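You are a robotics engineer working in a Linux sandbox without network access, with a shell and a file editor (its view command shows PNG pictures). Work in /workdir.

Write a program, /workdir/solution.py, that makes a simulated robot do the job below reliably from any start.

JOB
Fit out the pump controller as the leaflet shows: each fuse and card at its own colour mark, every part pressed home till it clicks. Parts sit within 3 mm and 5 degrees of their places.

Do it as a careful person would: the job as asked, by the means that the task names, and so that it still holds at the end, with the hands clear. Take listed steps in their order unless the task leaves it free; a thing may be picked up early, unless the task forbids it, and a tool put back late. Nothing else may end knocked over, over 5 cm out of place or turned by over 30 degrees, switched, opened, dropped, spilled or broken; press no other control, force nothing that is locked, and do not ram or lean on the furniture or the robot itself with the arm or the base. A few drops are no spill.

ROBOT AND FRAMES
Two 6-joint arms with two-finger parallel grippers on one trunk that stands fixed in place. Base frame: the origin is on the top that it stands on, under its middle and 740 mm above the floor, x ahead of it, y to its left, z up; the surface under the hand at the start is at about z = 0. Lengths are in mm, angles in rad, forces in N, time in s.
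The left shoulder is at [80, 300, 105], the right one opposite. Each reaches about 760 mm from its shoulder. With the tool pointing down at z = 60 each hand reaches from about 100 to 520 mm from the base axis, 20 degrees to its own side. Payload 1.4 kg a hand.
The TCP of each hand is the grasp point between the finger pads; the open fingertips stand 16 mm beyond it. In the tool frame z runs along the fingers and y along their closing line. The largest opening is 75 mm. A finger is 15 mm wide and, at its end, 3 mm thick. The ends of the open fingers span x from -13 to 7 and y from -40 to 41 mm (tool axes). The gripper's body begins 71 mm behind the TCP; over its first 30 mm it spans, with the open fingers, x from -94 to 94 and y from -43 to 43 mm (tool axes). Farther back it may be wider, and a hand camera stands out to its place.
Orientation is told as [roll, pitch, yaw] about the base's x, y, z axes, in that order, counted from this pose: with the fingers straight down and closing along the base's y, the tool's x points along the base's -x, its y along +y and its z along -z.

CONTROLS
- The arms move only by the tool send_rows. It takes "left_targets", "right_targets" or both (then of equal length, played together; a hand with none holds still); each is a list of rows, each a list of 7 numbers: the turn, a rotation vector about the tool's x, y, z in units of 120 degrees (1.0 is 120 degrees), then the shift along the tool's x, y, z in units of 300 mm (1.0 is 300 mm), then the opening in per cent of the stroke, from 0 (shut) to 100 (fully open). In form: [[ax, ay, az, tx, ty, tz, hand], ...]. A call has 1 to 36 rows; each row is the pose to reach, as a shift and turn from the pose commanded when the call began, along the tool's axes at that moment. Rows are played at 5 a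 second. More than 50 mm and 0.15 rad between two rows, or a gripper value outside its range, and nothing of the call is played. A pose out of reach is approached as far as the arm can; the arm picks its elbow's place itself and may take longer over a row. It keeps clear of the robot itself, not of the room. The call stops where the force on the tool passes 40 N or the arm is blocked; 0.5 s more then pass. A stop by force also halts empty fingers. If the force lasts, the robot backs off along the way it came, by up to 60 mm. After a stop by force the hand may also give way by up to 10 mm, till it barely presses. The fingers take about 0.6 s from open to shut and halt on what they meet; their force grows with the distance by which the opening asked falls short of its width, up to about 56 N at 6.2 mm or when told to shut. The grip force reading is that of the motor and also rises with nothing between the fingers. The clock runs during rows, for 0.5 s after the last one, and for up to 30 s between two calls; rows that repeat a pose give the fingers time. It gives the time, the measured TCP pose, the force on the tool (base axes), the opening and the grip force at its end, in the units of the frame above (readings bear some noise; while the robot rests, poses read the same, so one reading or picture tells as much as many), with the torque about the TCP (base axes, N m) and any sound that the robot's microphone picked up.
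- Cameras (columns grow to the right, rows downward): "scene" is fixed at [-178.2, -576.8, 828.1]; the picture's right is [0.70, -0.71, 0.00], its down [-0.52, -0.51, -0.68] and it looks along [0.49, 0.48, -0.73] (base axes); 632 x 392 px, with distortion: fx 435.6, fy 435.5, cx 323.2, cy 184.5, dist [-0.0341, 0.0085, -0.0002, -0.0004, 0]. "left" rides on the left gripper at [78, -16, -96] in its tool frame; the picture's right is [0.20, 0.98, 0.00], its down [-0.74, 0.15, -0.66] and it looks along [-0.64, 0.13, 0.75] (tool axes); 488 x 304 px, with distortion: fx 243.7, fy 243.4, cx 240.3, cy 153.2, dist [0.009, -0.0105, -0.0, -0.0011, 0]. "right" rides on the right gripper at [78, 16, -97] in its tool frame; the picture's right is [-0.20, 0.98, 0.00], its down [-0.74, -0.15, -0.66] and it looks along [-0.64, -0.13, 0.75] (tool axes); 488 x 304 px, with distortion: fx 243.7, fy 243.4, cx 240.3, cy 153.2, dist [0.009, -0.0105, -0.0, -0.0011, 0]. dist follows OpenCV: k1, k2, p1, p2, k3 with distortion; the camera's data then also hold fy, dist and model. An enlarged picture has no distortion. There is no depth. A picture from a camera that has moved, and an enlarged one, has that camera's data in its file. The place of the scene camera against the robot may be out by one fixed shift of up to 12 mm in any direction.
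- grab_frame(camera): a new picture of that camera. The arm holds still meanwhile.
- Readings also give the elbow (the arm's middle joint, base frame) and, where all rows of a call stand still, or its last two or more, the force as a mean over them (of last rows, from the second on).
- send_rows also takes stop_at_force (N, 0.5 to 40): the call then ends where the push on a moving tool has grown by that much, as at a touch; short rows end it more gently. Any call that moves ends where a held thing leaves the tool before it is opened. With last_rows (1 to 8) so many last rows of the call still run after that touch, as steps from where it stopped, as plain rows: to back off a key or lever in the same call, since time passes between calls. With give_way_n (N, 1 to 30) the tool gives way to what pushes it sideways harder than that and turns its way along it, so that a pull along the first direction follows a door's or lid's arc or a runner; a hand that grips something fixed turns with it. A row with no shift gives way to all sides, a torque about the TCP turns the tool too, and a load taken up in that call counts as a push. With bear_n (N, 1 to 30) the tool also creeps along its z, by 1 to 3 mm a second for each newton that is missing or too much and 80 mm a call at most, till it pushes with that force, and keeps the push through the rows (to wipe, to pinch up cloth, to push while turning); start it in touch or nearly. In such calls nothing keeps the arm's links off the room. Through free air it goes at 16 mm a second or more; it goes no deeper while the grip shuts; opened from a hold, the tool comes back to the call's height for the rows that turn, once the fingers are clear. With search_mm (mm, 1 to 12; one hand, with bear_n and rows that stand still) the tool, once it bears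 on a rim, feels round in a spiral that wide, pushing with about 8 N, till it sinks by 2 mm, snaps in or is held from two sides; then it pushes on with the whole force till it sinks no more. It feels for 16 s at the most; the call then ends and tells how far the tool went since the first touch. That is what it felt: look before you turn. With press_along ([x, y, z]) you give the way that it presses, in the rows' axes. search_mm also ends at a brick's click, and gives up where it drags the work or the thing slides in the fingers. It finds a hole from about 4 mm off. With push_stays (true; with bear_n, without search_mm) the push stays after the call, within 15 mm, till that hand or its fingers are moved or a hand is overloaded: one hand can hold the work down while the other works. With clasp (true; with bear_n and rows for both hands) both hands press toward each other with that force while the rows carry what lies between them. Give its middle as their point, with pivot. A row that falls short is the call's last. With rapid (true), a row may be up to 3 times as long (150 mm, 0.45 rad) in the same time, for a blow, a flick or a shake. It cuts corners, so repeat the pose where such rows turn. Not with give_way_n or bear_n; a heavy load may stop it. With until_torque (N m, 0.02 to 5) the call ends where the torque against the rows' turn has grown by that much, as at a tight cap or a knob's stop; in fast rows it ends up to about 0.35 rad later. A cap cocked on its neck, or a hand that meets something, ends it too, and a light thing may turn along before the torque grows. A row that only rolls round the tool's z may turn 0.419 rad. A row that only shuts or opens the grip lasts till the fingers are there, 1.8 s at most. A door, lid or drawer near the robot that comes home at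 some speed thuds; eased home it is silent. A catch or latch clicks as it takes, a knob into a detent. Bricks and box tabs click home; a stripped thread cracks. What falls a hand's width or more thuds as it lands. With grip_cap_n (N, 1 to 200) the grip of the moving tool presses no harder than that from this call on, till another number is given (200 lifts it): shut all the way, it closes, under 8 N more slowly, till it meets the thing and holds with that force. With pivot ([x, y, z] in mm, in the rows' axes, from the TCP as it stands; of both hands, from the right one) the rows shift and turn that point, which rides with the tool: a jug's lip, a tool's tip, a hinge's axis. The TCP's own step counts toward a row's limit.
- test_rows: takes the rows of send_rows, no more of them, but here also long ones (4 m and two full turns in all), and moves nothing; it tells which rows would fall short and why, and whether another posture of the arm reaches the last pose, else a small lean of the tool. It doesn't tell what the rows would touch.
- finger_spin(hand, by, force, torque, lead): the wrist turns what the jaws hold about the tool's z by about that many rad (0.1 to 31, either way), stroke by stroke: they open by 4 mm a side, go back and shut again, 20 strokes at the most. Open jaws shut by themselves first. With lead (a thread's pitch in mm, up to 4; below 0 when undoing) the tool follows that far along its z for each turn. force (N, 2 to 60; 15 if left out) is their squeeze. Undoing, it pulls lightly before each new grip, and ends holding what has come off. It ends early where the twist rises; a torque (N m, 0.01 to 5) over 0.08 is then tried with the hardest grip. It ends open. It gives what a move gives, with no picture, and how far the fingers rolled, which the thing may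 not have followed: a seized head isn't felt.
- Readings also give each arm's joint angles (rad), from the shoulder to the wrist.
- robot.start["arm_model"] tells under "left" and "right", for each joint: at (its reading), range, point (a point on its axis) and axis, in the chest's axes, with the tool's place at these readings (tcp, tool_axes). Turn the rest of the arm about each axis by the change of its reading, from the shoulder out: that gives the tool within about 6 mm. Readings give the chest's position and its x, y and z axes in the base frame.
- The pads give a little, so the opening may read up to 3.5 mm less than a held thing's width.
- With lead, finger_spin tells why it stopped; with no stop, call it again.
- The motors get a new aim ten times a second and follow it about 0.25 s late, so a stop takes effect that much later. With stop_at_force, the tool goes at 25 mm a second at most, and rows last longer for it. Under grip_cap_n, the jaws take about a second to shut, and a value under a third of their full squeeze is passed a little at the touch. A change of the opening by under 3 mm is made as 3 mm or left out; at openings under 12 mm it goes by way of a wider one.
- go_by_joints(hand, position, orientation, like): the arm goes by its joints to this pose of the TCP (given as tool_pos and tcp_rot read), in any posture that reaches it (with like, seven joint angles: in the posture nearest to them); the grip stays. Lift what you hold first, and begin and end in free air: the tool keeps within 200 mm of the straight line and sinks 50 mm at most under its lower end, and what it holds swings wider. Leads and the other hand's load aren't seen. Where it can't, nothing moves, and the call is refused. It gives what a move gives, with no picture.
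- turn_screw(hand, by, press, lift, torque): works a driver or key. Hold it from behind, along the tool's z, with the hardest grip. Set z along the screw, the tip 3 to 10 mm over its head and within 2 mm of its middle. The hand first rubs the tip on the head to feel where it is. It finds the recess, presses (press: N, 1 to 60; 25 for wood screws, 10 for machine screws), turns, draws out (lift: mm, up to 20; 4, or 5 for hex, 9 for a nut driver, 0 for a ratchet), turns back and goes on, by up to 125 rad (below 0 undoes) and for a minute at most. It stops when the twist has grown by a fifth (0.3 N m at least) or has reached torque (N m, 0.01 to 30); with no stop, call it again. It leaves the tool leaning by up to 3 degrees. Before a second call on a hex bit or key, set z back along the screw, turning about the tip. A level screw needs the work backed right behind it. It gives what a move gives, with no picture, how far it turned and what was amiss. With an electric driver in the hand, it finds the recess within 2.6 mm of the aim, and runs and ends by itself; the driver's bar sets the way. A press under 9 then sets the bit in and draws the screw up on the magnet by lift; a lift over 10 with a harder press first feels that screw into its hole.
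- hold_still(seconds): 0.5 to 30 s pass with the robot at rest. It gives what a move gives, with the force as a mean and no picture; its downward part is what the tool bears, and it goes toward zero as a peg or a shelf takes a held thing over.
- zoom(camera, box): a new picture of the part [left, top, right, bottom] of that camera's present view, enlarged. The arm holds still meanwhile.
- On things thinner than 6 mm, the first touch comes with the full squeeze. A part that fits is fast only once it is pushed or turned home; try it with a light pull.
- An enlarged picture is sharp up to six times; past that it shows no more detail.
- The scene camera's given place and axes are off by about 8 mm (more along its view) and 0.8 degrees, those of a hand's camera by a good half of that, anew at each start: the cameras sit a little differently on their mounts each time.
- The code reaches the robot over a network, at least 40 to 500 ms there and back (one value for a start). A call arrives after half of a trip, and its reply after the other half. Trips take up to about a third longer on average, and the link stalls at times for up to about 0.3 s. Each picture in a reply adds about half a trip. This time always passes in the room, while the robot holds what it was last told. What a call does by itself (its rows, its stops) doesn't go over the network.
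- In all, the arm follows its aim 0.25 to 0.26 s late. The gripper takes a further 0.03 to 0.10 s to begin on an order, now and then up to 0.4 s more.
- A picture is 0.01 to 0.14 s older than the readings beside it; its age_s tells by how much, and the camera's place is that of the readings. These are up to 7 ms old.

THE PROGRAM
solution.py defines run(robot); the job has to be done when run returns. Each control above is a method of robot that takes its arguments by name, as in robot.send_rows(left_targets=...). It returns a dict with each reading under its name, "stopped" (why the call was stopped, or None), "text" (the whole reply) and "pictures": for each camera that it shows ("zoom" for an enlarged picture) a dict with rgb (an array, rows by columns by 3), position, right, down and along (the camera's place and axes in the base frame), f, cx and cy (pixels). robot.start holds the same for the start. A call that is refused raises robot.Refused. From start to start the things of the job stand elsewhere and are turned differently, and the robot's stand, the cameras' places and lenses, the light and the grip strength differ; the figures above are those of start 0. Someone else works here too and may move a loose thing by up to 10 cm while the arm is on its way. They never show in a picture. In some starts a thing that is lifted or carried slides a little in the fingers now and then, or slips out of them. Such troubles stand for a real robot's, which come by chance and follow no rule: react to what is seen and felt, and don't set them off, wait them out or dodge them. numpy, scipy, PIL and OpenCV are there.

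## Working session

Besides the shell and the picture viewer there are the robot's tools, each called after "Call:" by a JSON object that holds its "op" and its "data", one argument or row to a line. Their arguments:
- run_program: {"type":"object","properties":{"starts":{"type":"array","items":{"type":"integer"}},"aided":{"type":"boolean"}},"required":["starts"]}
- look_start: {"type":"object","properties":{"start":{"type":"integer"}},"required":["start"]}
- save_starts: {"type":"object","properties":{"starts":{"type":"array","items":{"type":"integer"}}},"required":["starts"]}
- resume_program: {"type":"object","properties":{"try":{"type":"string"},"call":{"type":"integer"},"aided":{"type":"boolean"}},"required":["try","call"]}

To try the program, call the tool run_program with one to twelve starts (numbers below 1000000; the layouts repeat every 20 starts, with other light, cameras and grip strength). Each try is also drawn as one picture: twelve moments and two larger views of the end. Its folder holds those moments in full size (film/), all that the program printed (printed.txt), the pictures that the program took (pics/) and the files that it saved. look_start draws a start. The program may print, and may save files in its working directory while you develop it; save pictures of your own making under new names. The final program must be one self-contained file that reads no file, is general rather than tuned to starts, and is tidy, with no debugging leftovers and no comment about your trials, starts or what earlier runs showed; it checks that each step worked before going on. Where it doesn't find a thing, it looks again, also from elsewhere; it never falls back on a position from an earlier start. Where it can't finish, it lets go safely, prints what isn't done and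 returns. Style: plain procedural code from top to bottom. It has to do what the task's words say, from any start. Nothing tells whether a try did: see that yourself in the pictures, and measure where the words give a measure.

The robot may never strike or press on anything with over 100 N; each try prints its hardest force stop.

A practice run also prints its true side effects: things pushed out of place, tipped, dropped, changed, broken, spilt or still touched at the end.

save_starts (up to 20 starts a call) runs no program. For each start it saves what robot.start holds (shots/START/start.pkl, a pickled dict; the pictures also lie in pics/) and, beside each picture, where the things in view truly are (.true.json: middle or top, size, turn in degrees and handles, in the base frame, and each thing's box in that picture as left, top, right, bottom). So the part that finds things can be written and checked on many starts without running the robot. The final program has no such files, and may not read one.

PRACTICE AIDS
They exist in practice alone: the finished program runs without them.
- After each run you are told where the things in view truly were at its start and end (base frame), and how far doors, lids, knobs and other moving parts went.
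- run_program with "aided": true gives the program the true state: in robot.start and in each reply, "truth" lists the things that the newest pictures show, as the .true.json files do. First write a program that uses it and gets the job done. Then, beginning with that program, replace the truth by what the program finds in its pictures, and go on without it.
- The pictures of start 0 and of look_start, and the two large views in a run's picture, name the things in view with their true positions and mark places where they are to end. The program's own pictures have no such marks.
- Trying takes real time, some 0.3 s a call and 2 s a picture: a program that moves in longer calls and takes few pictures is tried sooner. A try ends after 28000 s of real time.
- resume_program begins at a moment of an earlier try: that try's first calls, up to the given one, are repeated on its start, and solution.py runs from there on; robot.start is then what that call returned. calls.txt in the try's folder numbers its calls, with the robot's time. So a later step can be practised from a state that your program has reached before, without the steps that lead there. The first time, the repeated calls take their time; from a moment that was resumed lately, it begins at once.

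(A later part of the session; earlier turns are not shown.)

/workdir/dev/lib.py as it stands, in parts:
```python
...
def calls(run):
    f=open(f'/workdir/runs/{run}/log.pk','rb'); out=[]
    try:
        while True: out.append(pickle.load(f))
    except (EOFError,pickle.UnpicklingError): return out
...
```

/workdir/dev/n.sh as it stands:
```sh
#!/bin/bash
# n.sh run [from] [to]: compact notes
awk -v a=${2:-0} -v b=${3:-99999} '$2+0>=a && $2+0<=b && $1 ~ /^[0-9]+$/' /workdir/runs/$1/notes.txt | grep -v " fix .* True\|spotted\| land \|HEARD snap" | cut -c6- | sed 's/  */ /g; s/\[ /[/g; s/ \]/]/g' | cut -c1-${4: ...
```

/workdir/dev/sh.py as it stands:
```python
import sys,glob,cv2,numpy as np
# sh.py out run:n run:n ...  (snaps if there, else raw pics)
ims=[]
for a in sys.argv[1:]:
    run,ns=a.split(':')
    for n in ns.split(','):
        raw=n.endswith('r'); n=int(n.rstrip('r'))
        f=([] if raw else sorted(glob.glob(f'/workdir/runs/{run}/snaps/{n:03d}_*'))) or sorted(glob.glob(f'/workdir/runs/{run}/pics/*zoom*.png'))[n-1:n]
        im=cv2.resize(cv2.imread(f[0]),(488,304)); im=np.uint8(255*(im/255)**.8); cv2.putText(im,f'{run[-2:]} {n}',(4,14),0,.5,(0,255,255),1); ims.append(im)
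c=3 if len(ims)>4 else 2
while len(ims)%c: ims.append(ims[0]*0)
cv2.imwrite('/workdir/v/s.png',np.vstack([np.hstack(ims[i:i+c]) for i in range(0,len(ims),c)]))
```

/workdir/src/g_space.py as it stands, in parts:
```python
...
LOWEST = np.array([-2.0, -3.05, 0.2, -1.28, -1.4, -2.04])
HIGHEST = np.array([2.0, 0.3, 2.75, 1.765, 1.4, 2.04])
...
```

```bash
cd /workdir; cat src/j_grasp.py; for r in runs/018_start4?; do echo $r; awk '/TRY/{n=$5" "$6} /shut/{d=$5+0.8-$6; if (d>1.7||d<-1.7) print "  ",$2,n,$5,$6}' $r/notes.txt; done
```

```text
# ---------------------------------------------------------------- ways to hold a part
# A grasp is the tool's pose in the part's frame, with the width between the pads and a measure of how firm it is.

def section(model, axis):
    """Points across a part, where it begins and ends there along an axis, whether those faces may be gripped, and their spacing."""
    step = max(0.8, model["size"].max() / 45)
    lo, hi = model["lo"][model["hard"]], model["hi"][model["hard"]]
    sturdy = (lo[:, 2] >= 0) | (model["kind"] == "plug")
    counts = np.where(np.arange(3) == axis, 1, np.round(model["size"] / step)).astype(int)
    ticks = [middle + ((np.arange(n) + 0.5) / n - 0.5) * size for middle, size, n in zip(model["middle"], model["size"], counts)]
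    points = np.stack(np.meshgrid(*ticks), -1).reshape(-1, 3) * (np.arange(3) != axis)
    swell = np.maximum(step - (hi - lo), 0) / 2
    inside = np.delete((points[:, None] > lo - swell) & (points[:, None] < hi + swell), axis, 2).all(2)
    begin, end = np.where(inside, lo[:, axis], 1e3), np.where(inside, hi[:, axis], -1e3)
    keep = inside.any(1)
    return points[keep], begin.min(1)[keep], end.max(1)[keep], (sturdy[begin.argmin(1)] & sturdy[end.argmax(1)])[keep], step


def pad_contacts(model, cut, axes, places):
    """For a tool that is turned one way, at several places: the width that it shuts to, where it touches and how firmly."""
    points, begin, end, sturdy, step = cut
    flat = (points @ axes)[:, ::2]
    dx, dz = flat[:, 0] - places[:, :1], flat[:, 1] - places[:, 2:]
    back, front, _ = finger_section(dz)
    inside = np.minimum(np.minimum((dx - back) * 0.75, front - dx), 16 - dz)
    low = np.where(inside > -1.0, begin, 1e3).min(1)
    high = np.where(inside > -1.0, end, -1e3).max(1)
    touch = (inside > 0.6) & (dz > -3) & sturdy & (begin < low[:, None] + 0.45) & (end > high[:, None] - 0.45)
    share = touch / np.maximum(touch.sum(1, keepdims=True), 1)
    contact = share @ points + np.abs(axes[:, 1]) * ((low + high) / 2)[:, None]
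    scatter = np.einsum("nk,ki,kj->nij", share, flat, flat, optimize=True) - (share @ flat)[:, None] * (share @ flat)[..., None]
    narrow = np.sqrt(12 * np.maximum(np.linalg.eigvalsh(scatter)[:, 0], 0) + step ** 2)
    lever = np.linalg.norm(contact - model["middle"], axis=1) / np.linalg.norm(model["size"])
    firm = (np.minimum(touch.sum(1) * step ** 2 / 70, 1) * np.minimum(narrow / 4.5, 1)) ** 0.5 * (1 - 0.4 * lever)
    return dict(width=high - low, contact=contact, firm=firm)


@functools.lru_cache(None)
def grasps(kind):
    model, found = next(model for model in MODELS.values() if model["kind"] == kind), []
    for axis in range(3):
        cut = section(model, axis)
        for sign, angle in itertools.product((-1, 1), range(0, 360, 15)):
            closing = np.eye(3)[axis] * sign
            ahead = turn(closing * angle * DEG) @ np.eye(3)[axis - 1]
            axes = np.array([np.cross(closing, ahead), closing, ahead]).T
            x, _, z = (cut[0] @ axes).T
            sideways = np.linspace(x.min() - 1, x.max() + 1, 9) - 1
            depths = z.min() - 16 + np.arange(2.8, min(np.ptp(z) + 5, 25), 0.6 if np.ptp(z) < 8 else 1.4)
            places = np.array(list(itertools.product(sideways, [0], depths)))
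            table = pad_contacts(model, cut, axes, places)
            table["T"] = np.array([pose(axes, place) for place in places @ axes.T + table["contact"] * np.abs(closing)])
            found.append(some(table, table["firm"] > 0.25))
    return {key: np.concatenate([table[key] for table in found]).astype(np.float32) for key in found[0]}


def held_grasp(arm):
    """The grasp that an arm has on its part, as a table of one."""
    model, T = arm["part"]["model"], inverse(arm["in_hand"])
    axis = np.abs(T[:3, 1]).argmax()
    closing = np.eye(3)[axis] * np.sign(T[axis, 1])
    axes = turn(np.cross(T[:3, 1], closing)) @ T[:3, :3]
    table = pad_contacts(model, section(model, axis), axes, T[None, :3, 3] @ axes)
    return dict(table, T=T[None], width=np.array([arm["width"] + 0.8]))


RELIEF_SPAN = 130
HAND_DISTANCE = np.linalg.norm(HAND_SKIN * (1, 0, 1) - TIP, axis=1)


def relief(things, place):
    """The heights round a place on a 1 mm grid, in layers that are widened by 0, 1, 2 ... mm."""
    far, side = 20000.0, 2 * RELIEF_SPAN + 1
    camera = pose(DOWN, (place[0], place[1], far))
    x, y = np.mgrid[-RELIEF_SPAN:RELIEF_SPAN + 1, -RELIEF_SPAN:RELIEF_SPAN + 1].reshape(2, -1)
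    hits = [cast(dict(f=far, c=np.zeros(2)), placed(things, camera), chunk) for chunk in np.array_split(np.c_[-x, y] * 1.0, 12)]
    layers = [np.maximum(far - np.concatenate([hit["depth"] for hit in hits]), 0).reshape(side, side).astype(np.float32)]
    for radius in range(22):
        layers.append(cv2.dilate(layers[-1], cv2.getStructuringElement((cv2.MORPH_RECT, cv2.MORPH_CROSS)[radius % 3 > 0], (3, 3))))
    return dict(layers=np.array(layers), corner=np.asarray(place[:2]) - RELIEF_SPAN)


def elbow_room(heights, tools, shut, wide):
    """For tool poses: by how many mm (up to 5) the hand may stray sideways as it comes in and shuts; -1 if it collides."""
    room = np.full(len(tools), 5)
    extra = np.clip((HAND_DISTANCE - 15) * 0.17, 0, 17).astype(int)
    lift = 0.2 + 0.07 * np.maximum(HAND_DISTANCE - 8, 0)
    for width, back in ((wide, 0), (shut, 0), ((shut + wide) / 2, 0), (wide, 9), (wide, 22)):
        live = np.flatnonzero(room >= 0)
        points = apply(tools[live], hand_points(width[live]) - back * EZ)
        i, j = np.moveaxis(np.clip(points[..., :2] - heights["corner"] + 0.5, 0, 2 * RELIEF_SPAN).astype(int), -1, 0)
        above = points[..., 2] - lift
        free = sum((above > heights["layers"][extra + radius, i, j]).all(1).astype(int) for radius in range(6))
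        room[live] = np.minimum(room[live], free - 1)
    return room
runs/018_start40
   202.2 wireless 1 23.00 19.80
   233.6 wireless 2 23.00 19.80
   264.4 wireless 3 23.00 19.80
   333.1 wireless 6 24.00 19.80
   385.4 wireless 9 23.00 19.80
   521.2 processor 1 10.30 8.90
   598.6 processor 2 2.90 1.70
   622.8 processor 2 2.90 1.70
   650.4 processor 2 2.90 1.70
   679.3 processor 2 2.90 1.70
   706.0 processor 2 2.90 1.70
   730.5 processor 2 2.90 1.70
   761.9 processor 2 2.90 1.70
   786.9 processor 2 2.90 1.70
   813.2 processor 2 2.90 1.70
runs/018_start41
runs/018_start42
   205.9 wireless 1 23.20 19.80
   366.4 processor 1 10.20 8.90
   391.6 processor 1 10.50 8.90
   418.2 processor 1 10.20 8.90
   443.1 processor 1 10.20 8.90
   470.2 processor 1 10.50 8.90
   498.8 processor 1 3.10 1.70
   527.3 processor 1 2.80 1.70
   559.9 processor 1 10.20 8.90
   586.9 processor 1 3.10 1.70
   610.3 processor 1 2.80 1.70
runs/018_start43
runs/018_start44
runs/018_start45
runs/018_start46
   218.9 wireless 1 23.40 19.80
runs/018_start47
runs/018_start48
runs/018_start49
   235.8 wireless 1 2.90 1.70
   261.3 wireless 1 3.20 1.70
   288.9 wireless 1 2.90 1.70
   314.3 wireless 1 2.90 1.70
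   705.9 processor 1 2.90 1.70
```

```bash
cd /workdir; for r in runs/01[358]_start*; do awk -v r=$r '/TRY/{n=$5} /shut/{if (n=="wireless"||n=="processor") print n,$6,$5}' $r/notes.txt; done | sort | uniq -c | awk '{k=$2" "$3; a[k]=a[k]" "$4"x"$1} END{for(k in a) print k":"a[k]}'; dev/n.sh 018_start49 200 330 170 | head -40
```

```text
processor 55.95: 54.70x1 55.00x1
wireless 25.00: 23.80x1 23.90x1 24.00x1
wireless 14.80: 13.70x2 13.80x1
processor 38.00: 36.70x3 36.80x2 36.90x1
wireless 19.80: 18.60x2 18.70x3 18.80x2 18.90x2 19.00x1 19.20x1 23.00x4 23.20x1 23.40x1 24.00x1
processor 8.90: 10.20x4 10.30x1 10.50x2
processor 34.00: 32.90x1
processor 1.70: 2.80x2 2.90x10 3.10x2
wireless 34.00: 32.80x1
processor 22.00: 20.60x2 20.70x1 20.80x2 20.90x3 21.10x1 21.20x1
wireless 1.70: 2.90x3 3.20x1
 208.9 p44 before pick 0.58 2.27 [0.72 -0.46 -0.16 -0.01 0.1 0.19]
 208.9 p44 pick left 5 12.71 [-0.02 0.01 -1.] [-66.01 356.73 36.83]
 215.1 p44 crept [-0.68 0.13 0.36]
 216.4 p44 shut 13.70 14.80
 218.3 p45 in hand 0.61 2.06 232 [0.13 0.7 -0.29 -0.76 0.13 -0.63] 0.00
 218.3 p45 plan wireless 5.96 ('left', 'y', 0.0, 0.0) ('right', 'z', 0.47, 1.3) ('left', 'y', 0.43, 2.5)
 222.7 p46 in hand 0.62 1.54 236 [0.08 0.2 -0.27 0.16 0.04 -0.26] 0.00
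 228.1 p47 to take 0.54 -0.03 152 [-2.02 -0.49 0.02 0.01 -1.16 -1.28]
 234.5 p47 crept [0.69 -1.1 0.03]
 234.5 p47 giver pushed 0.22 0.00
 235.8 p47 shut 2.90 1.70
 242.3 p48 in hand 0.62 1.53 236 [0.12 0.02 -0.19 0.14 0.03 -0.2] 0.00
 242.3 p48 plan wireless 5.96 ('left', 'y', 0.0, 0.0) ('right', 'z', 0.47, 1.3) ('left', 'y', 0.43, 2.5)
 246.0 p49 in hand 0.66 2.16 237 [0.33 -0.01 -0.1 -0.07 0.09 0.11] 0.00
 253.4 p50 to take 0.60 0.43 129 [-0.59 0.2 0.2 2.81 -1.57 0.73]
 260.0 p50 crept [-0.23 0.68 -0.91]
 260.0 p50 giver pushed 0.18 0.00
 261.3 p50 shut 3.20 1.70
 270.2 p51 in hand 0.66 2.15 231 [0.27 -0.06 -0.1 -0.03 0.1 0.05] 0.00
 270.2 p51 plan wireless 6.10 ('left', 'y', 0.0, 0.0) ('right', 'z', 0.39, 1.5) ('left', 'y', 0.43, 2.5)
 273.3 p52 in hand 0.66 2.10 236 [0.24 -0.11 -0.09 -0.05 0.09 0.05] 0.00
 281.1 p53 to take 0.55 0.37 453 [-0.74 -0.09 -0.05 5.31 -1.62 0.2]
 287.6 p53 crept [1.08 -1.11 -0.72]
 287.6 p53 giver pushed 0.00 0.00
 288.9 p53 shut 2.90 1.70
 298.3 p54 in hand 0.66 2.11 231 [0.17 -0.04 -0.14 -0.01 0.08 -0.02] 0.00
 298.3 p54 plan wireless 6.10 ('left', 'y', 0.0, 0.0) ('right', 'z', 0.39, 1.5) ('left', 'y', 0.43, 2.5)
 301.1 p55 in hand 0.67 2.11 236 [0.22 0.01 -0.11 0. 0.1 0.04] 0.00
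 306.6 p56 to take 0.48 0.52 429 [-0.86 -0.52 -0.52 1.13 -2.27 -0.41]
 313.0 p56 crept [-0.58 -0.58 1.]
 313.0 p56 giver pushed 0.10 0.00
 314.3 p56 shut 2.90 1.70
 321.2 p57 in hand 0.67 2.11 231 [0.13 0. -0.17 -0.02 0.09 -0.] 0.00
 321.2 p57 plan wireless 6.30 ('left', 'y', 0.0, 0.0) ('right', 'x', 0.37, 1.6) ('left', 'y', 0.43, 2.5)
 329.5 p58 in hand 0.63 1.98 237 [0.05 0.08 -0.18 0.1 0.15 -0.2] 0.00
```

```bash
cd /workdir; ls runs/018_start40/snaps | sed -n '75,100p' | tr '\n' ' '; python dev/sh.py 018_start49:47r,50r,53r,56r
```

```text
125_track.jpg 126_track.jpg 127_track.jpg 128_track.jpg 129_track.jpg 130_track.jpg 131_track.jpg 133_study.jpg 134_study.jpg 135_study.jpg 136_study.jpg 137_track.jpg 138_track.jpg 139_track.jpg 140_track.jpg 142_study.jpg 143_study.jpg 144_study.jpg 145_study.jpg 146_track.jpg 147_track.jpg 148_track.jpg 149_track.jpg 150_track.jpg 152_track.jpg 154_watch.jpg 
```

View /workdir/v/s.png

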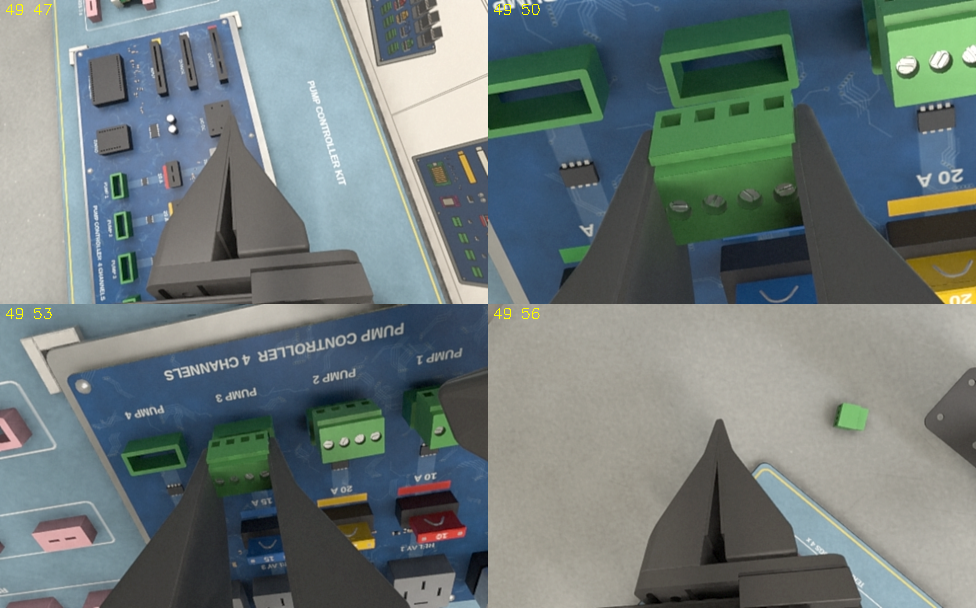

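```bash
cd /workdir; cat dev/sh.py; ls runs/018_start49/pics | wc -l;  ls runs/018_start49/pics | sed -n '1,3p;100,104p'; du -sh runs/018_start49; df -h /workdir | tail -1
```

```text
import sys,glob,cv2,numpy as np
# sh.py out run:n run:n ...  (snaps if there, else raw pics)
ims=[]
for a in sys.argv[1:]:
    run,ns=a.split(':')
    for n in ns.split(','):
        raw=n.endswith('r'); n=int(n.rstrip('r'))
        f=([] if raw else sorted(glob.glob(f'/workdir/runs/{run}/snaps/{n:03d}_*'))) or sorted(glob.glob(f'/workdir/runs/{run}/pics/*zoom*.png'))[n-1:n]
        im=cv2.resize(cv2.imread(f[0]),(488,304)); im=np.uint8(255*(im/255)**.8); cv2.putText(im,f'{run[-2:]} {n}',(4,14),0,.5,(0,255,255),1); ims.append(im)
c=3 if len(ims)>4 else 2
while len(ims)%c: ims.append(ims[0]*0)
cv2.imwrite('/workdir/v/s.png',np.vstack([np.hstack(ims[i:i+c]) for i in range(0,len(ims),c)]))
936
000_left.json
000_left.png
000_right.json
102_zoom.png
1033_zoom.json
1033_zoom.png
1035_zoom.json
1035_zoom.png
178M	runs/018_start49
/dev/vda        252G  6.0G   76G   8% /
```

```bash
cd /workdir; sed -i "s#sorted(glob.glob(f'/workdir/runs/{run}/pics/\*zoom\*.png'))#sorted(glob.glob(f'/workdir/runs/{run}/pics/*zoom*.png'),key=lambda f:int(f.split('/')[-1].split('_')[0]))#" dev/sh.py; python dev/sh.py 018_start49:47r,50r,53r,56r
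```

```text
(no output)
```

View /workdir/v/s.png

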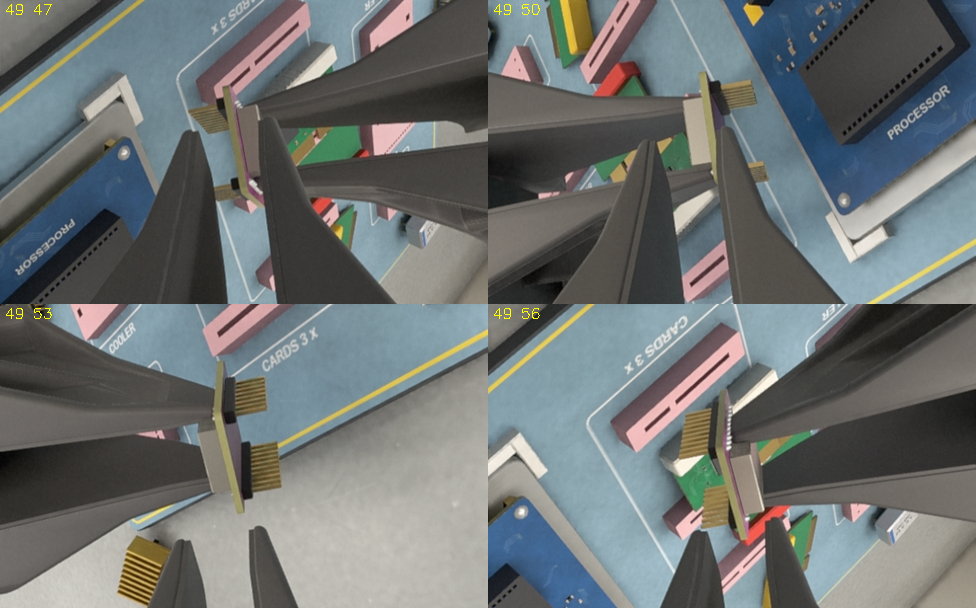

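```bash
cd /workdir; grep -n "def finger_section" -A12 src/*.py | cut -d- -f3- | head -40; dev/n.sh 018_start42 744 1130 170 | grep -v study | head -60
```

```text
src/g_space.py:10:def finger_section(z):
    """Back edge, front edge and thickness of a finger at a height along the tool."""
    return np.interp(-z, FINGER_DEPTH, FINGER_BACK), 7 + (16 - z) / 25, np.interp(-z, FINGER_DEPTH, FINGER_THICK)


def signed(*excess):
    return np.sqrt(sum(np.maximum(e, 0) ** 2 for e in excess)) + np.minimum(functools.reduce(np.maximum, excess), 0)


def box_gap(points, low, high):
    return signed(*np.moveaxis(np.maximum(low - points, points - high), -1, 0))


 744.2 p129 seated? cooler 0.62 2.40 [0.46 -0.47 0.45 0.03 -0.21 0.19]
 744.2 p129 RESULT cooler True
 744.2 p129 TRY blue fuse 1
 755.6 p131 plan blue fuse inf
 755.6 p131 plan blue fuse inf
 755.6 p131 shove blue fuse right 1.26 [11.59 3.11 0.] [0. 0. -1.]
 767.1 p132 crept [-0.19 -0.2 -0.14]
 769.3 p132 shoved 6.16
 771.2 p132 TRY yellow fuse 1
 784.3 p134 plan yellow fuse 4.34 ('right', 'y', 0.32, 1.8) ('left', 'x', 0.9, 0.5)
 795.6 p135 before pick 0.70 1.52 [-0.06 -2.05 0.02 0.23 -0.07 0.27]
 795.6 p135 pick right 5 1.80 [0. -0. -1.] [22.66 -210.94 25.71]
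 801.2 p135 crept [-0. 0.7 0.12]
 802.5 p135 shut 17.70 18.20
 804.3 p136 in hand 0.64 1.33 142 [0.46 -1.89 -0.02 -0.09 -0.07 -0.32] 0.00
 804.3 p136 plan yellow fuse 2.34 ('right', 'y', 0.43, 0.0) ('left', 'x', 0.9, 0.5)
 811.3 p137 in hand 0.68 0.99 138 [0.4 3.08 -0.07 0.04 -0.03 -0.22] 0.00
 816.1 p138 to take 0.63 1.93 67 [-0.39 0.32 0.16 -0.7 0.04 -1.59]
 822.9 p138 crept [-0.1 -0.53 0.57]
 822.9 p138 giver pushed 0.10 0.00
 824.1 p138 shut 4.00 5.05
 830.8 p139 in hand 0.57 2.56 42 [0.03 -0.87 0.06 0.13 0.07 -0.08] 0.00
 830.8 p139 plan yellow fuse 0.52 ('left', 'x', 0.9, 0.5)
 836.2 p141 in hand 0.54 1.96 45 [-0.05 -0.42 0.09 0.14 0.14 -0.04] 0.00
 843.3 p142 watcher [0.87 -0. -0.5] 0.18
 843.3 p143 watched True 0.76 1.16 104 [-0.57 -0.08 0.04 -0.23 0.84 -0.11]
 855.2 p147 PUSH yellow fuse 0 True [0.96 1.36 -0.02 -0.37 0.73 -1.69] [-0. 0.]
 856.2 p147 eased 1.38 True
 859.3 p148 seated? yellow fuse 0.58 2.04 [0.81 0.01 -0.08 -0.07 -0.01 0.64]
 859.3 p148 RESULT yellow fuse True
 859.3 p148 TRY green fuse 1
 862.9 p148 WARN left hand out of reach, approached as far as the arm can
 865.5 p148 WARN left hand out of reach, approached as far as the arm can
 868.1 p148 WARN left hand out of reach, approached as far as the arm can
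 880.8 p150 plan green fuse 3.86 ('right', 'y', 0.54, 1.3) ('left', 'x', 0.9, 0.5)
 884.9 p151 before pick 0.67 2.08 [-0.16 0.22 -0.23 0.15 0.06 -0.04]
 884.9 p151 pick right 4 0.75 [0.02 0.03 -1.] [24. -253.67 24.32]
 890.5 p151 crept [-1.05 -0.2 -1.03]
 891.7 p151 shut 17.70 18.20
 893.5 p152 in hand 0.66 2.02 147 [0.01 -1.06 -0.2 -0.68 -0.1 0.45] 0.00
 893.5 p152 plan green fuse 2.35 ('right', 'y', 0.34, 0.0) ('left', 'x', 0.9, 0.5)
 898.6 p153 in hand 0.71 2.06 148 [0.03 4.55 -0.25 0.28 -0.12 -0.39] 0.00
 905.8 p154 to take 0.59 0.90 50 [0.17 0.03 -0.1 2.08 -0.72 0.35]
 911.3 p154 crept [-0.44 0.24 -1.09]
 911.3 p154 giver pushed 0.00 0.00
 912.5 p154 shut 4.30 5.05
 919.5 p155 in hand 0.58 2.24 42 [0.06 -1.2 0.14 -0.31 0.18 -0.45] -0.30
 919.5 p155 plan green fuse 0.72 ('left', 'x', 0.85, 0.7)
 923.3 p157 in hand 0.49 0.55 48 [-0.12 0.14 0.03 0.67 0.08 -1.04] -0.30
 930.3 p158 watcher [0.87 -0. -0.5] 0.18
 930.3 p159 watched True 0.62 -0.40 107 [-1.16 -0.14 0.05 -0.02 0. -0.97]
 935.7 p160 PUSH green fuse 0 True [0.91 1.2 0.1 0.27 -0.16 -2.16] [0. -0.]
 936.6 p160 eased 0.21 True
 939.7 p161 seated? green fuse 0.51 1.64 [0.84 0.07 -0.09 -0.02 -0.03 0.09]
 939.7 p161 RESULT green fuse True
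 939.7 p161 TRY red fuse 1
 950.8 p163 plan red fuse inf
 950.8 p163 plan red fuse inf
 950.8 p163 shove red fuse right 1.07 [-11.59 -3.11 0.] [0. 0. -1.]
 963.2 p164 crept [0.31 -0.37 -0.2]
```

```bash
cd /workdir; dev/n.sh 018_start44 333 420 200 | head -40; dev/n.sh 018_start44 1045 1100 200;  dev/n.sh 018_start44 1655 1890 200 | grep "shove\|plan\|TRY\|crept" | head -50
```

```text
 333.0 p69 seated? converter 0.52 1.47 [0.78 0.06 -0.46 -0.04 0.18 0.61]
 333.0 p69 RESULT converter True
 333.0 p69 TRY processor 1
 341.7 p70 study processor [136.52 248.93 17.75] [0. 0.03 1.] [6317.73 4806.53 4122.29] 2.27 0.49 2.27
 354.3 p71 study processor [136.39 249.09 17.14] [-0. 0.01 1.] [6557.64 5213.17 3642.72] 2.41 0.54 2.54
 354.3 p71 plan processor 2.81 ('right', 'x', 0.71, 1.7)
 365.9 p72 before pick 0.56 2.54 [0.01 -0.11 -0.03 0.17 0.19 -0.12]
 365.9 p72 pick right 5 12.22 [0.26 -0.05 -0.96] [132.45 249.68 37.42]
 372.5 p72 crept [-0.15 0.67 -0.2]
 373.9 p72 shut 20.70 22.00
 377.6 p72 WARN right hand out of reach, approached as far as the arm can
 377.6 p72 rocked 0.43
 378.6 p72 WARN right hand out of reach, approached as far as the arm can
 378.6 p72 rocked 0.51
 379.6 p72 WARN right hand out of reach, approached as far as the arm can
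 379.6 p72 rocked 0.32
 380.6 p72 WARN right hand out of reach, approached as far as the arm can
 380.6 p72 rocked 0.36
 381.6 p72 WARN right hand out of reach, approached as far as the arm can
 381.6 p72 rocked 0.22
 382.6 p72 WARN right hand out of reach, approached as far as the arm can
 382.6 p72 rocked 0.33
 383.7 p72 WARN right hand out of reach, approached as far as the arm can
 383.7 p72 rocked 0.67
 384.7 p72 WARN right hand out of reach, approached as far as the arm can
 384.7 p72 rocked 0.02
 388.4 p72 TRY processor 2
 391.6 p73 study processor [123.42 213.33 37.66] [-0.48 -0.85 0.22] [234.42 229.74 163.4] 0.58 0.16 0.58
 396.7 p74 study processor [157.69 213.57 35.11] [-0.57 -0.67 0.48] [-1102.15 -1195.18 -1442.82] -1.09 0.22 0.12
 396.7 p74 search processor 135 [122.87 239.6 18.35]
1045.3 p225 study processor [170.4 -107.89 26.75] [0.12 0.42 0.9] [-167.48 -254.47 -378.69] -0.44 0.10 -0.88
1045.3 p225 TRY yellow fuse 1
1050.6 p226 study yellow fuse [10.63 -217.48 10.88] [-1. -0.02 0.02] [1402.84 758.65] 2.45 0.73 2.45
1057.6 p227 study yellow fuse [10.66 -217.51 10.67] [-1. -0. 0.02] [1154.66 596.58 480.94] 1.82 0.72 1.19
1057.6 p227 plan yellow fuse 6.66 ('right', 'y', 0.57, 1.4) ('left', 'x', 0.86, 0.3) ('right', 'y', 0.64, 1.4)
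1071.4 p228 before pick 0.28 0.12 [-5.77 0.56 -3.04 -1.87 2.29 4.32]
1071.4 p228 TRY green fuse 1
1075.3 p229 study green fuse [-46.46 -252.76 11.49] [-1. -0.03 -0.02] [1318.83 1121.57 1099.64] 2.55 0.61 2.55
1079.8 p230 study green fuse [-46.34 -253. 10.26] [1. 0. -0.02] [1301.84 932.08 871.] 2.48 0.62 2.41
1079.8 p230 plan green fuse inf
1079.8 p230 plan green fuse inf
1079.8 p230 shove green fuse right 1.11 [8.8 32.84 0.] [0. 0. -1.]
1093.8 p231 crept [-0.63 0.34 -0.91]
1096.2 p231 shoved 29.19
1098.2 p231 TRY red fuse 1
1658.1 p307 TRY yellow fuse 2
1667.3 p309 plan yellow fuse inf
1667.3 p309 plan yellow fuse inf
1667.3 p309 shove yellow fuse right 1.21 [25. 0. 0.] [0. 0. -1.]
1682.5 p310 crept [-0.42 -0.1 -0.02]
1684.9 p310 shoved 22.19
1686.9 p310 TRY green fuse 3
1693.5 p312 plan green fuse 9.45 ('right', 'y', 0.33, 1.9) ('left', 'x', 0.3, 1.8) ('right', 'x', 0.7, 1.2)
1704.6 p313 crept [0.43 0.46 -0.34]
1708.0 p314 plan green fuse inf
1708.0 p314 plan green fuse inf
1717.7 p315 TRY yellow fuse 3
1762.1 p327 plan yellow fuse inf
1762.1 p327 plan yellow fuse inf
1762.1 p327 shove yellow fuse left inf [-3.11 11.59 0.] [0. 0. -1.]
1762.1 p327 TRY green fuse 4
1772.6 p330 plan green fuse 7.93 ('right', 'y', 0.45, 2.1) ('left', 'x', 0.31, 1.7) ('right', 'x', 0.9, 0.5)
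1785.9 p332 crept [-1.35 0.43 -0.9]
1789.2 p333 plan green fuse 5.60 ('right', 'y', 0.4, 0.0) ('left', 'x', 0.31, 1.7) ('right', 'x', 0.9, 0.6)
1808.7 p335 crept [0.19 0.78 0.14]
1816.9 p336 plan green fuse 2.65 ('left', 'x', 0.34, 0.0) ('right', 'x', 0.7, 1.2)
1838.4 p339 TRY yellow fuse 4
1845.5 p341 plan yellow fuse inf
1845.5 p341 plan yellow fuse inf
1845.5 p341 shove yellow fuse left inf [-3.11 11.59 0.] [0. 0. -1.]
1845.5 p341 TRY green fuse 5
1857.2 p343 plan green fuse 3.86 ('left', 'x', 0.83, 0.6) ('right', 'x', 0.88, 1.7)
1857.2 p343 shove green fuse left 0.40 [6. -10.39 0.] [0. 0. -1.]
1877.8 p344 crept [0.53 -0.7 -0.32]
1880.2 p344 shoved 7.34
1882.3 p344 TRY yellow fuse 5
1889.3 p346 plan yellow fuse inf
1889.3 p346 plan yellow fuse inf
1889.3 p346 shove yellow fuse left inf [0. 12. 0.] [0. 0. -1.]
1889.3 p346 TRY green fuse 6
```

```bash
cd /workdir/dev; python - <<'E'
exec(open('lib.py').read())
import collections,re
for n in range(40,50):
    c=calls(f'018_start{n}')[1:]
    last=-99
    for i,(nm,k,r) in enumerate(c):
        if nm!='send_rows': continue
        for key in r:
            if 'out of reach' in key or 'leant' in key:
                h='left' if 'left_targets' in k else 'right'
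                if r['time_s']-last>12 or n==44 and r['time_s']<379:
                    print(n,r['time_s'],key[:22],'|',str(r[key])[:110],'|',np.array(r[h+'_joint angles']), np.array(r[h+'_tool_pos']).round(), len(k[h+'_targets']))
                last=r['time_s']
print(LOWEST,HIGHEST)
E
cat ../src/f_arm.py | sed -n 1,75p
```

```text
40 282.8 left hand out of reach | row 2 (row 2: the arm would meet the robot's body; short by 4.0 mm and 0.0 rad) | [-0.1  -0.24  0.    2.42  1.03  1.59 -0.47] [192. 337.  34.] 3
40 365.6 left hand out of reach | row 1 (row 1: the arm would meet the robot's body; short by 4.0 mm and 0.0 rad) | [ 0.06 -0.56  0.    2.53  1.25  1.59 -1.8 ] [182. 339.  49.] 3
41 846.8 right hand out of reac | row 12 (row 12: the arm would meet the other arm; short by 8.0 mm and 0.07 rad) | [ 0.52 -0.16  0.    2.05  0.94  1.88  0.98] [ 313. -173.  108.] 13
41 1753.2 left hand out of reach | row 3 (row 3: the arm would meet the robot's body; short by 0.0 mm and 0.0 rad) | [0.81 0.68 0.   1.15 1.08 1.77 0.79] [382. -35.  62.] 14
41 1773.5 left hand out of reach | row 4 (row 4: the arm would meet the robot's body; short by 0.0 mm and 0.0 rad) | [0.81 0.67 0.   1.17 1.06 1.77 0.79] [382. -35.  62.] 14
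41 1817.0 left hand out of reach | row 10 (row 10: the arm would meet the robot's body; short by 0.0 mm and 0.0 rad) | [0.8  0.72 0.   1.08 1.13 1.76 0.79] [384. -34.  64.] 10
41 2067.5 right hand out of reac | row 4 (row 4: the arm would meet the other arm; short by 4.0 mm and 0.0 rad) | [0.74 0.42 0.   1.35 1.07 1.79 0.69] [376. -25. 113.] 6
42 862.9 left hand out of reach | row 11 (row 11: the arm would meet the other arm; short by 5.0 mm and 0.017 rad) | [ 1.15  0.79  0.    0.85  1.38  1.82 -1.59] [ 336. -107.  110.] 12
44 377.6 right hand out of reac | row 1 (row 1: joint 4 at its end (1 is at the shoulder); short by 6.0 mm and 0.07 rad) | [0.63 1.11 0.   0.45 1.51 1.75 0.78] [453. -11.  40.] 13
44 378.6 right hand out of reac | row 1 (row 1: joint 4 at its end (1 is at the shoulder); short by 6.0 mm and 0.07 rad) | [0.64 1.12 0.   0.43 1.52 1.75 0.78] [452. -11.  40.] 13
46 605.6 left hand out of reach | row 2 (row 2: joint 6 at its end (1 is at the shoulder); short by 3.0 mm and 0.017 rad) | [ 0.37 -0.15  0.    2.24  0.97  1.45  2.05] [283. 150.  63.] 6
46 630.3 left hand out of reach | row 10 (row 10: joint 6 at its end (1 is at the shoulder); short by 0.0 mm and 0.0 rad) | [ 0.36 -0.14  0.    2.27  0.93  1.43  2.05] [283. 150.  56.] 10
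46 1687.0 left hand out of reach | row 14 (row 14: the arm would meet the other arm; short by 6.0 mm and 0.035 rad) | [ 1.62  0.7   0.    1.08  1.2   1.93 -1.38] [ 136. -172.  100.] 14
46 1827.4 the right forearm lean |  | [ 1.74 -0.31  0.    2.39  0.67  2.47 -0.88] [174. -64. 139.] 23
48 1690.2 left hand out of reach | row 7 (row 7: the arm would meet the robot's body; short by 0.0 mm and 0.0 rad) | [0.99 0.7  0.   1.18 0.86 2.02 0.98] [ 375. -108.   60.] 14
[-2.   -3.05  0.2  -1.28 -1.4  -2.04] [2.   0.3  2.75 1.76 1.4  2.04]
# ---------------------------------------------------------------- the arm's kinematics
# Joint angles here: bearing, shoulder, elbow and wrist pitch, wrist swing and roll; all zero for an arm stretched ahead.

SIDES = {"left": 1, "right": -1}
SHOULDER_OUT, SHOULDER_UP, UPPER_ARM, FOREARM, WRIST = 20.0, 105.0, 264.0, 252.2, 74.1
WRIST_IN_TOOL = np.array([-44.0, 0, -166.2])
TIP = np.array([0, 0, 16.0])


def spun(axis, angle):
    R = np.zeros(np.shape(angle) + (3, 3))
    a, b = (axis + 1) % 3, (axis + 2) % 3
    R[..., axis, axis] = 1
    R[..., a, a] = R[..., b, b] = np.cos(angle)
    R[..., b, a], R[..., a, b] = np.sin(angle), -np.sin(angle)
    return R


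def linkage(q):
    """Points on the joints, their axes and the tool's pose, from the arm's foot. Takes one posture or many."""
    q = np.moveaxis(q, -1, 0)
    plane = spun(2, q[0])
    upper, fore, link = (plane @ spun(1, pitch) for pitch in np.cumsum(q[1:4], 0))
    shoulder = plane @ (SHOULDER_OUT, 0, SHOULDER_UP)
    elbow = shoulder + UPPER_ARM * upper[..., 0]
    wrist = elbow + FOREARM * fore[..., 0]
    centre = wrist + WRIST * link[..., 0]
    T = np.zeros(q.shape[1:] + (4, 4))
    T[..., :3, :3] = link @ spun(1, np.pi / 2) @ spun(0, q[4]) @ spun(2, q[5])
    T[..., :3, 3], T[..., 3, 3] = centre - T[..., :3, :3] @ WRIST_IN_TOOL, 1
    axes = plane[..., 2], plane[..., 1], plane[..., 1], plane[..., 1], -link[..., 2], T[..., :3, 2]
    return np.stack([shoulder * EZ, shoulder, elbow, wrist, centre, centre], -2), np.stack(axes, -2), T


def forward(q):
    return linkage(q)[2]


def backward(T):
    """The joint angles for tool poses, elbow up; out of reach, the elbow comes out straight."""
    centre = T[..., :3, 3] + T[..., :3, :3] @ WRIST_IN_TOOL
    bearing = np.arctan2(centre[..., 1], centre[..., 0])
    R = spun(2, -bearing) @ T[..., :3, :3]
    pitch = np.arctan2(-R[..., 2, 2], R[..., 0, 2])
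    pitch += 2 * np.pi * (pitch < -2)
    R = spun(1, -pitch - np.pi / 2) @ R
    out = np.hypot(centre[..., 0], centre[..., 1]) - WRIST * np.cos(pitch) - SHOULDER_OUT
    up = centre[..., 2] + WRIST * np.sin(pitch) - SHOULDER_UP
    elbow = np.arccos(np.clip((out ** 2 + up ** 2 - UPPER_ARM ** 2 - FOREARM ** 2) / (2 * UPPER_ARM * FOREARM), -1, 1))
    shoulder = -np.arctan2(up, out) - np.arctan2(FOREARM * np.sin(elbow), UPPER_ARM + FOREARM * np.cos(elbow))
    shoulder -= 2 * np.pi * (shoulder > 1)
    swing, roll = np.arctan2(-R[..., 1, 2], R[..., 2, 2]), np.arctan2(-R[..., 0, 1], R[..., 0, 0])
    return np.stack([bearing, shoulder, elbow, pitch - shoulder - elbow, swing, roll], -1)


def gravity_torques(q):
    """The torques (N m) that the weights of the wrist and the hand put on the joints."""
    points, axes, T = linkage(q)
    masses = (((points[..., 1, :] + points[..., 2, :]) / 2, 1.0, 2), ((points[..., 2, :] + points[..., 3, :]) / 2, 0.8, 3),
              (points[..., 4, :], 0.75, 4), (T[..., :3, :] @ (-40, 0, -85, 1), 0.7, 6))
    return sum((np.cross(place[..., None, :] - points, -9.81e-3 * mass * EZ) * axes).sum(-1) * (np.arange(6) < moved_by)
               for place, mass, moved_by in masses)


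# ---------------------------------------------------------------- what the readings really mean
# A Kalman filter per arm learns, from its camera's pictures: the foot's place (0:6), joint offsets (6:12), sag under
# the arm's weight (12:18), the camera's mount (18:24) and what is left over near the present posture (24:30).

FIRST_DOUBT = np.r_[np.array([0.6, 0.6, 1.5]) * DEG, 20, 20, 4, np.array([0.7, 0.7, 0.7, 2.5, 2.5, 2.5]) * DEG,
                    np.array([0.001, 0.05, 0.05, 0.6, 0.4, 0.001]) * DEG, [0.5 * DEG] * 3, [5] * 3, [0.18 * DEG] * 3, [0.6] * 3]
LEFT_OVER = slice(24, 30)
PLAY = np.r_[0, 0, 0.01 * DEG, 0.06, 0.06, 0, np.array([0.08, 0, 0, 0, 0.04, 0.04]) * DEG, np.zeros(18)]
KIT_SLIP = np.r_[0, 0, 0.2 * DEG, 1.5, 1.5, np.zeros(25)]
```

```bash
cd /workdir; sed -n 75,150p src/f_arm.py; sed -n 1,9p src/g_space.py; sed -n 22,180p src/g_space.py
```

```text
def read_pose(reply, name):
    return pose(Rotation.from_euler("xyz", reply[name + "_tcp_rot"]).as_matrix() @ DOWN, reply[name + "_tool_pos"])


def camera_pose(picture):
    axes = Rotation.from_matrix(np.array([picture["right"], picture["down"], picture["along"]]).T).as_matrix()
    return pose(axes, picture["position"])


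def new_arm(name, start, stand):
    foot = shift(60, 300 * SIDES[name], 0)
    arm = dict(name=name, foot=foot, stand=stand, base=stand @ foot, state=np.zeros(30), doubt=np.diag(FIRST_DOUBT ** 2),
               mount=inverse(read_pose(start, name)) @ camera_pose(start["pictures"][name]),
               opening=FULL_OPENING, part=None, hues=[], fixes=0, misses=0)
    take_reading(arm, start)
    arm["fixed_at"] = arm["q"]
    return arm


def take_reading(arm, reply):
    arm.update(q=backward(inverse(arm["foot"]) @ read_pose(reply, arm["name"])), width=reply[arm["name"] + "_width"])


def nearness(arm, q):
    return np.exp(-0.5 * np.sum((q - arm["fixed_at"]) ** 2, -1) / 0.45 ** 2)


def base_pose(arm, state):
    return arm["base"] @ pose(turn(state[:3]), state[3:6])


def tool_pose(arm, q=None, state=None):
    q, state = arm["q"] if q is None else q, arm["state"] if state is None else state
    T = base_pose(arm, state) @ forward(q + state[6:12] + state[12:18] * gravity_torques(q))
    return nudge(T, state[LEFT_OVER] * nearness(arm, q), TIP) if q.ndim == 1 else T


def mount_pose(arm, state=None):
    return nudge(np.eye(4), (arm["state"] if state is None else state)[18:24], TIP) @ arm["mount"]


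def posture(arm, T):
    """The joint readings at which the tool truly has these poses."""
    state = arm["state"]
    true = backward(inverse(base_pose(arm, state)) @ T)
    q = true - state[6:12] - state[12:18] * gravity_torques(true - state[6:12])
    return q + true - backward(inverse(base_pose(arm, state)) @ tool_pose(arm, q)) if q.ndim == 1 else q


def forget(arm):
    """Let the local remainder fade with the way that the arm has gone; the kit may have crept and the joints have play."""
    keep = np.ones(30)
    keep[LEFT_OVER] = 0.985 * nearness(arm, arm["q"])
    arm["state"], arm["fixed_at"] = arm["state"] * keep, arm["q"]
    arm["doubt"] = arm["doubt"] * np.outer(keep, keep) + np.diag((1 - keep ** 2) * FIRST_DOUBT ** 2 + PLAY ** 2)


def sensitivity(arm, seen, pivot):
    """A pose that depends on the filter's state, and how it moves with that state."""
    T = seen(arm["state"])
    moves = inverse(T) @ np.array([seen(arm["state"] + step) for step in np.diag(FIRST_DOUBT * 1e-3)])
    return T, np.c_[turn_vector(moves), moves[:, :3] @ np.r_[pivot, 1] - pivot].T / (FIRST_DOUBT * 1e-3)


def learn(arm, seen, pivot, fit):
    """Take in a pose that was fitted with the filter's own forecast as its prior."""
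    for last in (False, False, True):
        T, H = sensitivity(arm, seen, pivot)
        prior = np.linalg.inv(H @ arm["doubt"] @ H.T)
        gain = arm["doubt"] @ H.T @ prior
        arm["state"] = arm["state"] + gain @ departure(T, fit["T"], pivot)
        if last:
            arm["doubt"] = arm["doubt"] - gain @ (np.linalg.inv(prior) - np.linalg.inv(prior + fit["info"])) @ gain.T
# ---------------------------------------------------------------- the hand's shape

FINGER_DEPTH = np.array([-16, -14.5, -8, 0, 8, 16, 25, 34, 43, 51, 60])
FINGER_BACK = np.array([-3.9, -5.5, -11.4, -17.9, -25.1, -32.6, -41.9, -54, -68, -91.5, -94])
FINGER_THICK = np.array([1.7, 2.95, 3.83, 5.13, 6.1, 8.14, 11.7, 15.2, 19, 21, 23])
HAND_BOXES = np.array([((-94, -43, -81), (9, 43, -59)), ((-91, -28, -140), (-16, 28, -81)), ((-16, -30, -125), (98, 30, -88))], float)
FULL_OPENING = 75.0



def finger_gap(points, shut, wide):
    """Distance from points in the tool's frame to the room that the fingers sweep between two openings."""
    x, y, z = points[..., 0], np.abs(points[..., 1]), points[..., 2]
    back, front, thick = finger_section(z)
    return signed(np.maximum(z - 16, -60 - z), np.maximum((back - x) * 0.75, x - front), np.maximum(shut / 2 - y, y - wide / 2 - thick))


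def hand_gap(points, shut, wide):
    return functools.reduce(np.minimum, [box_gap(points, *box) for box in HAND_BOXES], finger_gap(points, shut, wide))


def hand_skin():
    """Points on the shut hand, and the way that each goes as it opens."""
    points = []
    for z, count in ((16, 4), (12, 3), (7, 3), (1, 4), (-7, 3), (-16, 4), (-28, 4), (-40, 4), (-51, 4)):
        back, front, thick = finger_section(z)
        points += [(x, side * y, z, side) for x in np.linspace(back, front, count) for y in (0, thick) for side in (-1, 1)]
    for (low, high), counts in zip(HAND_BOXES, ((4, 3, 2), (2, 2, 2), (3, 2, 2))):
        points += [point + (0,) for point in itertools.product(*map(np.linspace, low, high, counts))]
    points = np.array(points, np.float32)
    return points[:, :3], points[:, 3:] * EY.astype(np.float32)


HAND_SKIN, HAND_SPREAD = hand_skin()


def hand_points(width):
    return HAND_SKIN + HAND_SPREAD * np.asarray(width, np.float32)[..., None, None] / 2


@functools.lru_cache(None)
def hand_mask(width, margin):
    """The hand as boxes that hide what lies behind them."""
    rows = [("hidden", HAND_BOXES[0, 0] - margin, HAND_BOXES[0, 1] + margin)]
    heights = 16, 14, 11, 8, 4, 0, -4, -8, -12, -16, -21, -26, -31, -36, -42, -48, -60
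    for top, bottom in zip(heights, heights[1:]):
        back, front, thick = finger_section(bottom)
        inner = width / 2 - min(margin, 0.2 + margin / 2)
        rows += [("hidden", (back - margin, inner, bottom), (front + margin, width / 2 + thick + margin, top + margin)),
                 ("hidden", (back - margin, -width / 2 - thick - margin, bottom), (front + margin, -inner, top + margin))]
    return solid(rows)


# ---------------------------------------------------------------- room to move

LOWEST = np.array([-2.0, -3.05, 0.2, -1.28, -1.4, -2.04])
HIGHEST = np.array([2.0, 0.3, 2.75, 1.765, 1.4, 2.04])
BALL_RADII = np.array([52, 45, 40, 40, 52, 46, 40, 40, 40, 46, 46, 36, 38, 32, 26, 28, 28, 28, 28, 30, 20])
HAND_BALLS = np.array([(-44, 0, -125), (-50, 0, -95), (80, 0, -107), (25, 0, -105), (-72, 22, -65), (-72, -22, -65),
                       (-12, 22, -65), (-12, -22, -65), (-22, 0, -28), (-4, 0, 0)], float)
SHELF = np.array([(10, 425, 335), (430, 1100, 520)], float)
TRAVEL_HEIGHT = 76.0


def joint_room(q):
    return np.minimum(q - LOWEST, HIGHEST - q).min(-1)


def balls(arm, q):
    """The middles of balls that cover the arm, from its foot to its fingertips."""
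    points, axes, T = linkage(q + arm["state"][6:12])
    foot, shoulder, elbow, wrist, centre = np.moveaxis(points, -2, 0)[:5]
    along = unit(wrist - elbow)
    corner = elbow + 14 * along + 58 * np.cross(along, axes[..., 2, :])
    links = [foot * 0.45, shoulder] + [shoulder + (elbow - shoulder) * share for share in (0.33, 0.66, 1)]
    links += [corner + (wrist - corner) * share for share in (0, 0.25, 0.5, 0.75, 1)] + [centre - 22 * axes[..., 4, :]]
    return apply(base_pose(arm, arm["state"]), np.concatenate([np.stack(links, -2), apply(T, HAND_BALLS)], -2))


def room_gap(arm, q):
    """How far the arm stays from the walls, the shelf, the leaflet, the camera's stand and the bench."""
    middles = balls(arm, q)
    x, y, z = np.moveaxis(middles, -1, 0)
    leaflet = signed((222 + 0.41 * z - x) * 0.925, np.abs(y) - 235, z - 300)
    gaps = functools.reduce(np.minimum, [415 - x, y + 695, leaflet, box_gap(middles, *SHELF)]) - BALL_RADII
    stand = apply(arm["stand"], np.linspace((-10, 20, 20), (-169, 18, 569), 7))
    pole = np.linalg.norm(middles[..., None, :] - stand, axis=-1).min(-1) - 50 - BALL_RADII
    return functools.reduce(np.minimum, [gaps.min(-1), pole.min(-1), (z - BALL_RADII)[..., 4:12].min(-1) - 50])


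def own_gap(arm, q):
    """How far the hand stays from its own arm's foot and upper arm."""
    middles = balls(arm, q)
    gaps = np.linalg.norm(middles[..., 11:, None, :] - middles[..., None, :4, :], axis=-1) - BALL_RADII[11:, None] - BALL_RADII[:4]
    return gaps.min((-1, -2))


def arms_gap(arm, q, other, other_q):
    """How far two arms stay apart beyond what the robot insists on; their fingers may meet."""
    gaps = np.linalg.norm(balls(arm, q)[..., None, :] - balls(other, other_q)[..., None, :, :], axis=-1) - BALL_RADII[:, None] - BALL_RADII
    gaps[..., 12:, 12:] += 12
    gaps[..., 19:, 12:] = gaps[..., 12:, 19:] = 1e3
    return gaps.min((-1, -2)) - 22


def load_points(arm):
    """Points on the hand and on what it holds, in the tool's frame."""
    points = hand_points(max(arm["width"], arm["opening"]))
    return points if arm["part"] is None else np.r_[points, apply(arm["in_hand"], arm["part"]["model"]["skin"])]


def path_gap(arm, other, path):
    """For each posture: the least distance to the room and to the other arm, less what is wanted there."""
    T, other_T = tool_pose(arm, path), tool_pose(other)
    gaps = np.minimum(np.minimum(room_gap(arm, path), own_gap(arm, path)) - 6, arms_gap(arm, path, other, other["q"]) - 8)
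    for i in np.flatnonzero(np.linalg.norm(T[:, :3, 3] - other_T[:3, 3], axis=1) < 330):
        between = inverse(other_T) @ T[i]
        gaps[i] = min(gaps[i], hand_gap(apply(between, load_points(arm)), 0, other["width"]).min() - 8,
                      hand_gap(apply(inverse(between), load_points(other)), 0, arm["width"]).min() - 8)
    return gaps


def lowest_point(arm, T):
    return (T[..., 2, :3] @ load_points(arm).T).min(-1) + T[..., 2, 3]


def spread(corners, step=0.06):
    """Postures along straight lines between the given ones."""
    legs = [np.linspace(a, b, int(np.abs(b - a).max() / step) + 2)[1:] for a, b in zip(corners, corners[1:])]
    return np.concatenate([corners[:1]] + legs)


def raised(arm, q):
    """A posture above the given one, high enough to travel; far out, the tool has to lean and draw in for that."""
    T = tool_pose(arm, q)
    if lowest_point(arm, T) >= TRAVEL_HEIGHT:
        return q
    out = unit((T[:3, 3] - arm["base"][:3, 3]) * (1, 1, 0))
    for lean, inward in itertools.product(range(0, 50, 6), (0, 25)):
        high = shift(-inward * out) @ about(apply(T, TIP), lean * DEG * np.cross(out, EZ)) @ T
        above = posture(arm, shift(0, 0, TRAVEL_HEIGHT + 3 - lowest_point(arm, high)) @ high)
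        if joint_room(above) > 0:
            break
    return np.clip(above, LOWEST, HIGHEST)


def tucked(bearing, roll=0.0):
    return np.array([bearing, -2.0, 1.85, 1.38, 0, roll])


def route(arm, other, goal):
    """A free way to a posture, or None."""
    first, last = raised(arm, arm["q"]), raised(arm, goal)
    middle, up = (first + last) / 2, np.array([0, -0.2, -0.05, 0, 0, 0])
    detours = [[], [middle + up * 0.5], [middle + up * 1.2], [tucked(middle[0], middle[5])], [last + up], [first + up],
               [tucked(first[0], first[5]), tucked(last[0], last[5])]]
    chance = np.random.default_rng(0)
    detours += [[end + chance.normal(0, scatter, 6) * (1, 0.6, 0.6, 1, 1, 1) for end in ends]
                for scatter in np.linspace(0.15, 0.6, 40) for ends in ((middle,), (first, last))]
    allowed = min(0, path_gap(arm, other, np.array([arm["q"], first, last, goal])).min() - 1)
    if path_gap(arm, other, np.array([last, goal])).min() < -6:
        return None
    for detour in detours:
        if all(joint_room(via) > 0 for via in detour):
            path = spread([first] + detour + [last])
            if lowest_point(arm, tool_pose(arm, path)).min() > TRAVEL_HEIGHT - 4 and path_gap(arm, other, path).min() > allowed:
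                return spread([arm["q"], first] + detour + [last, goal], 0.02)
    return None
```

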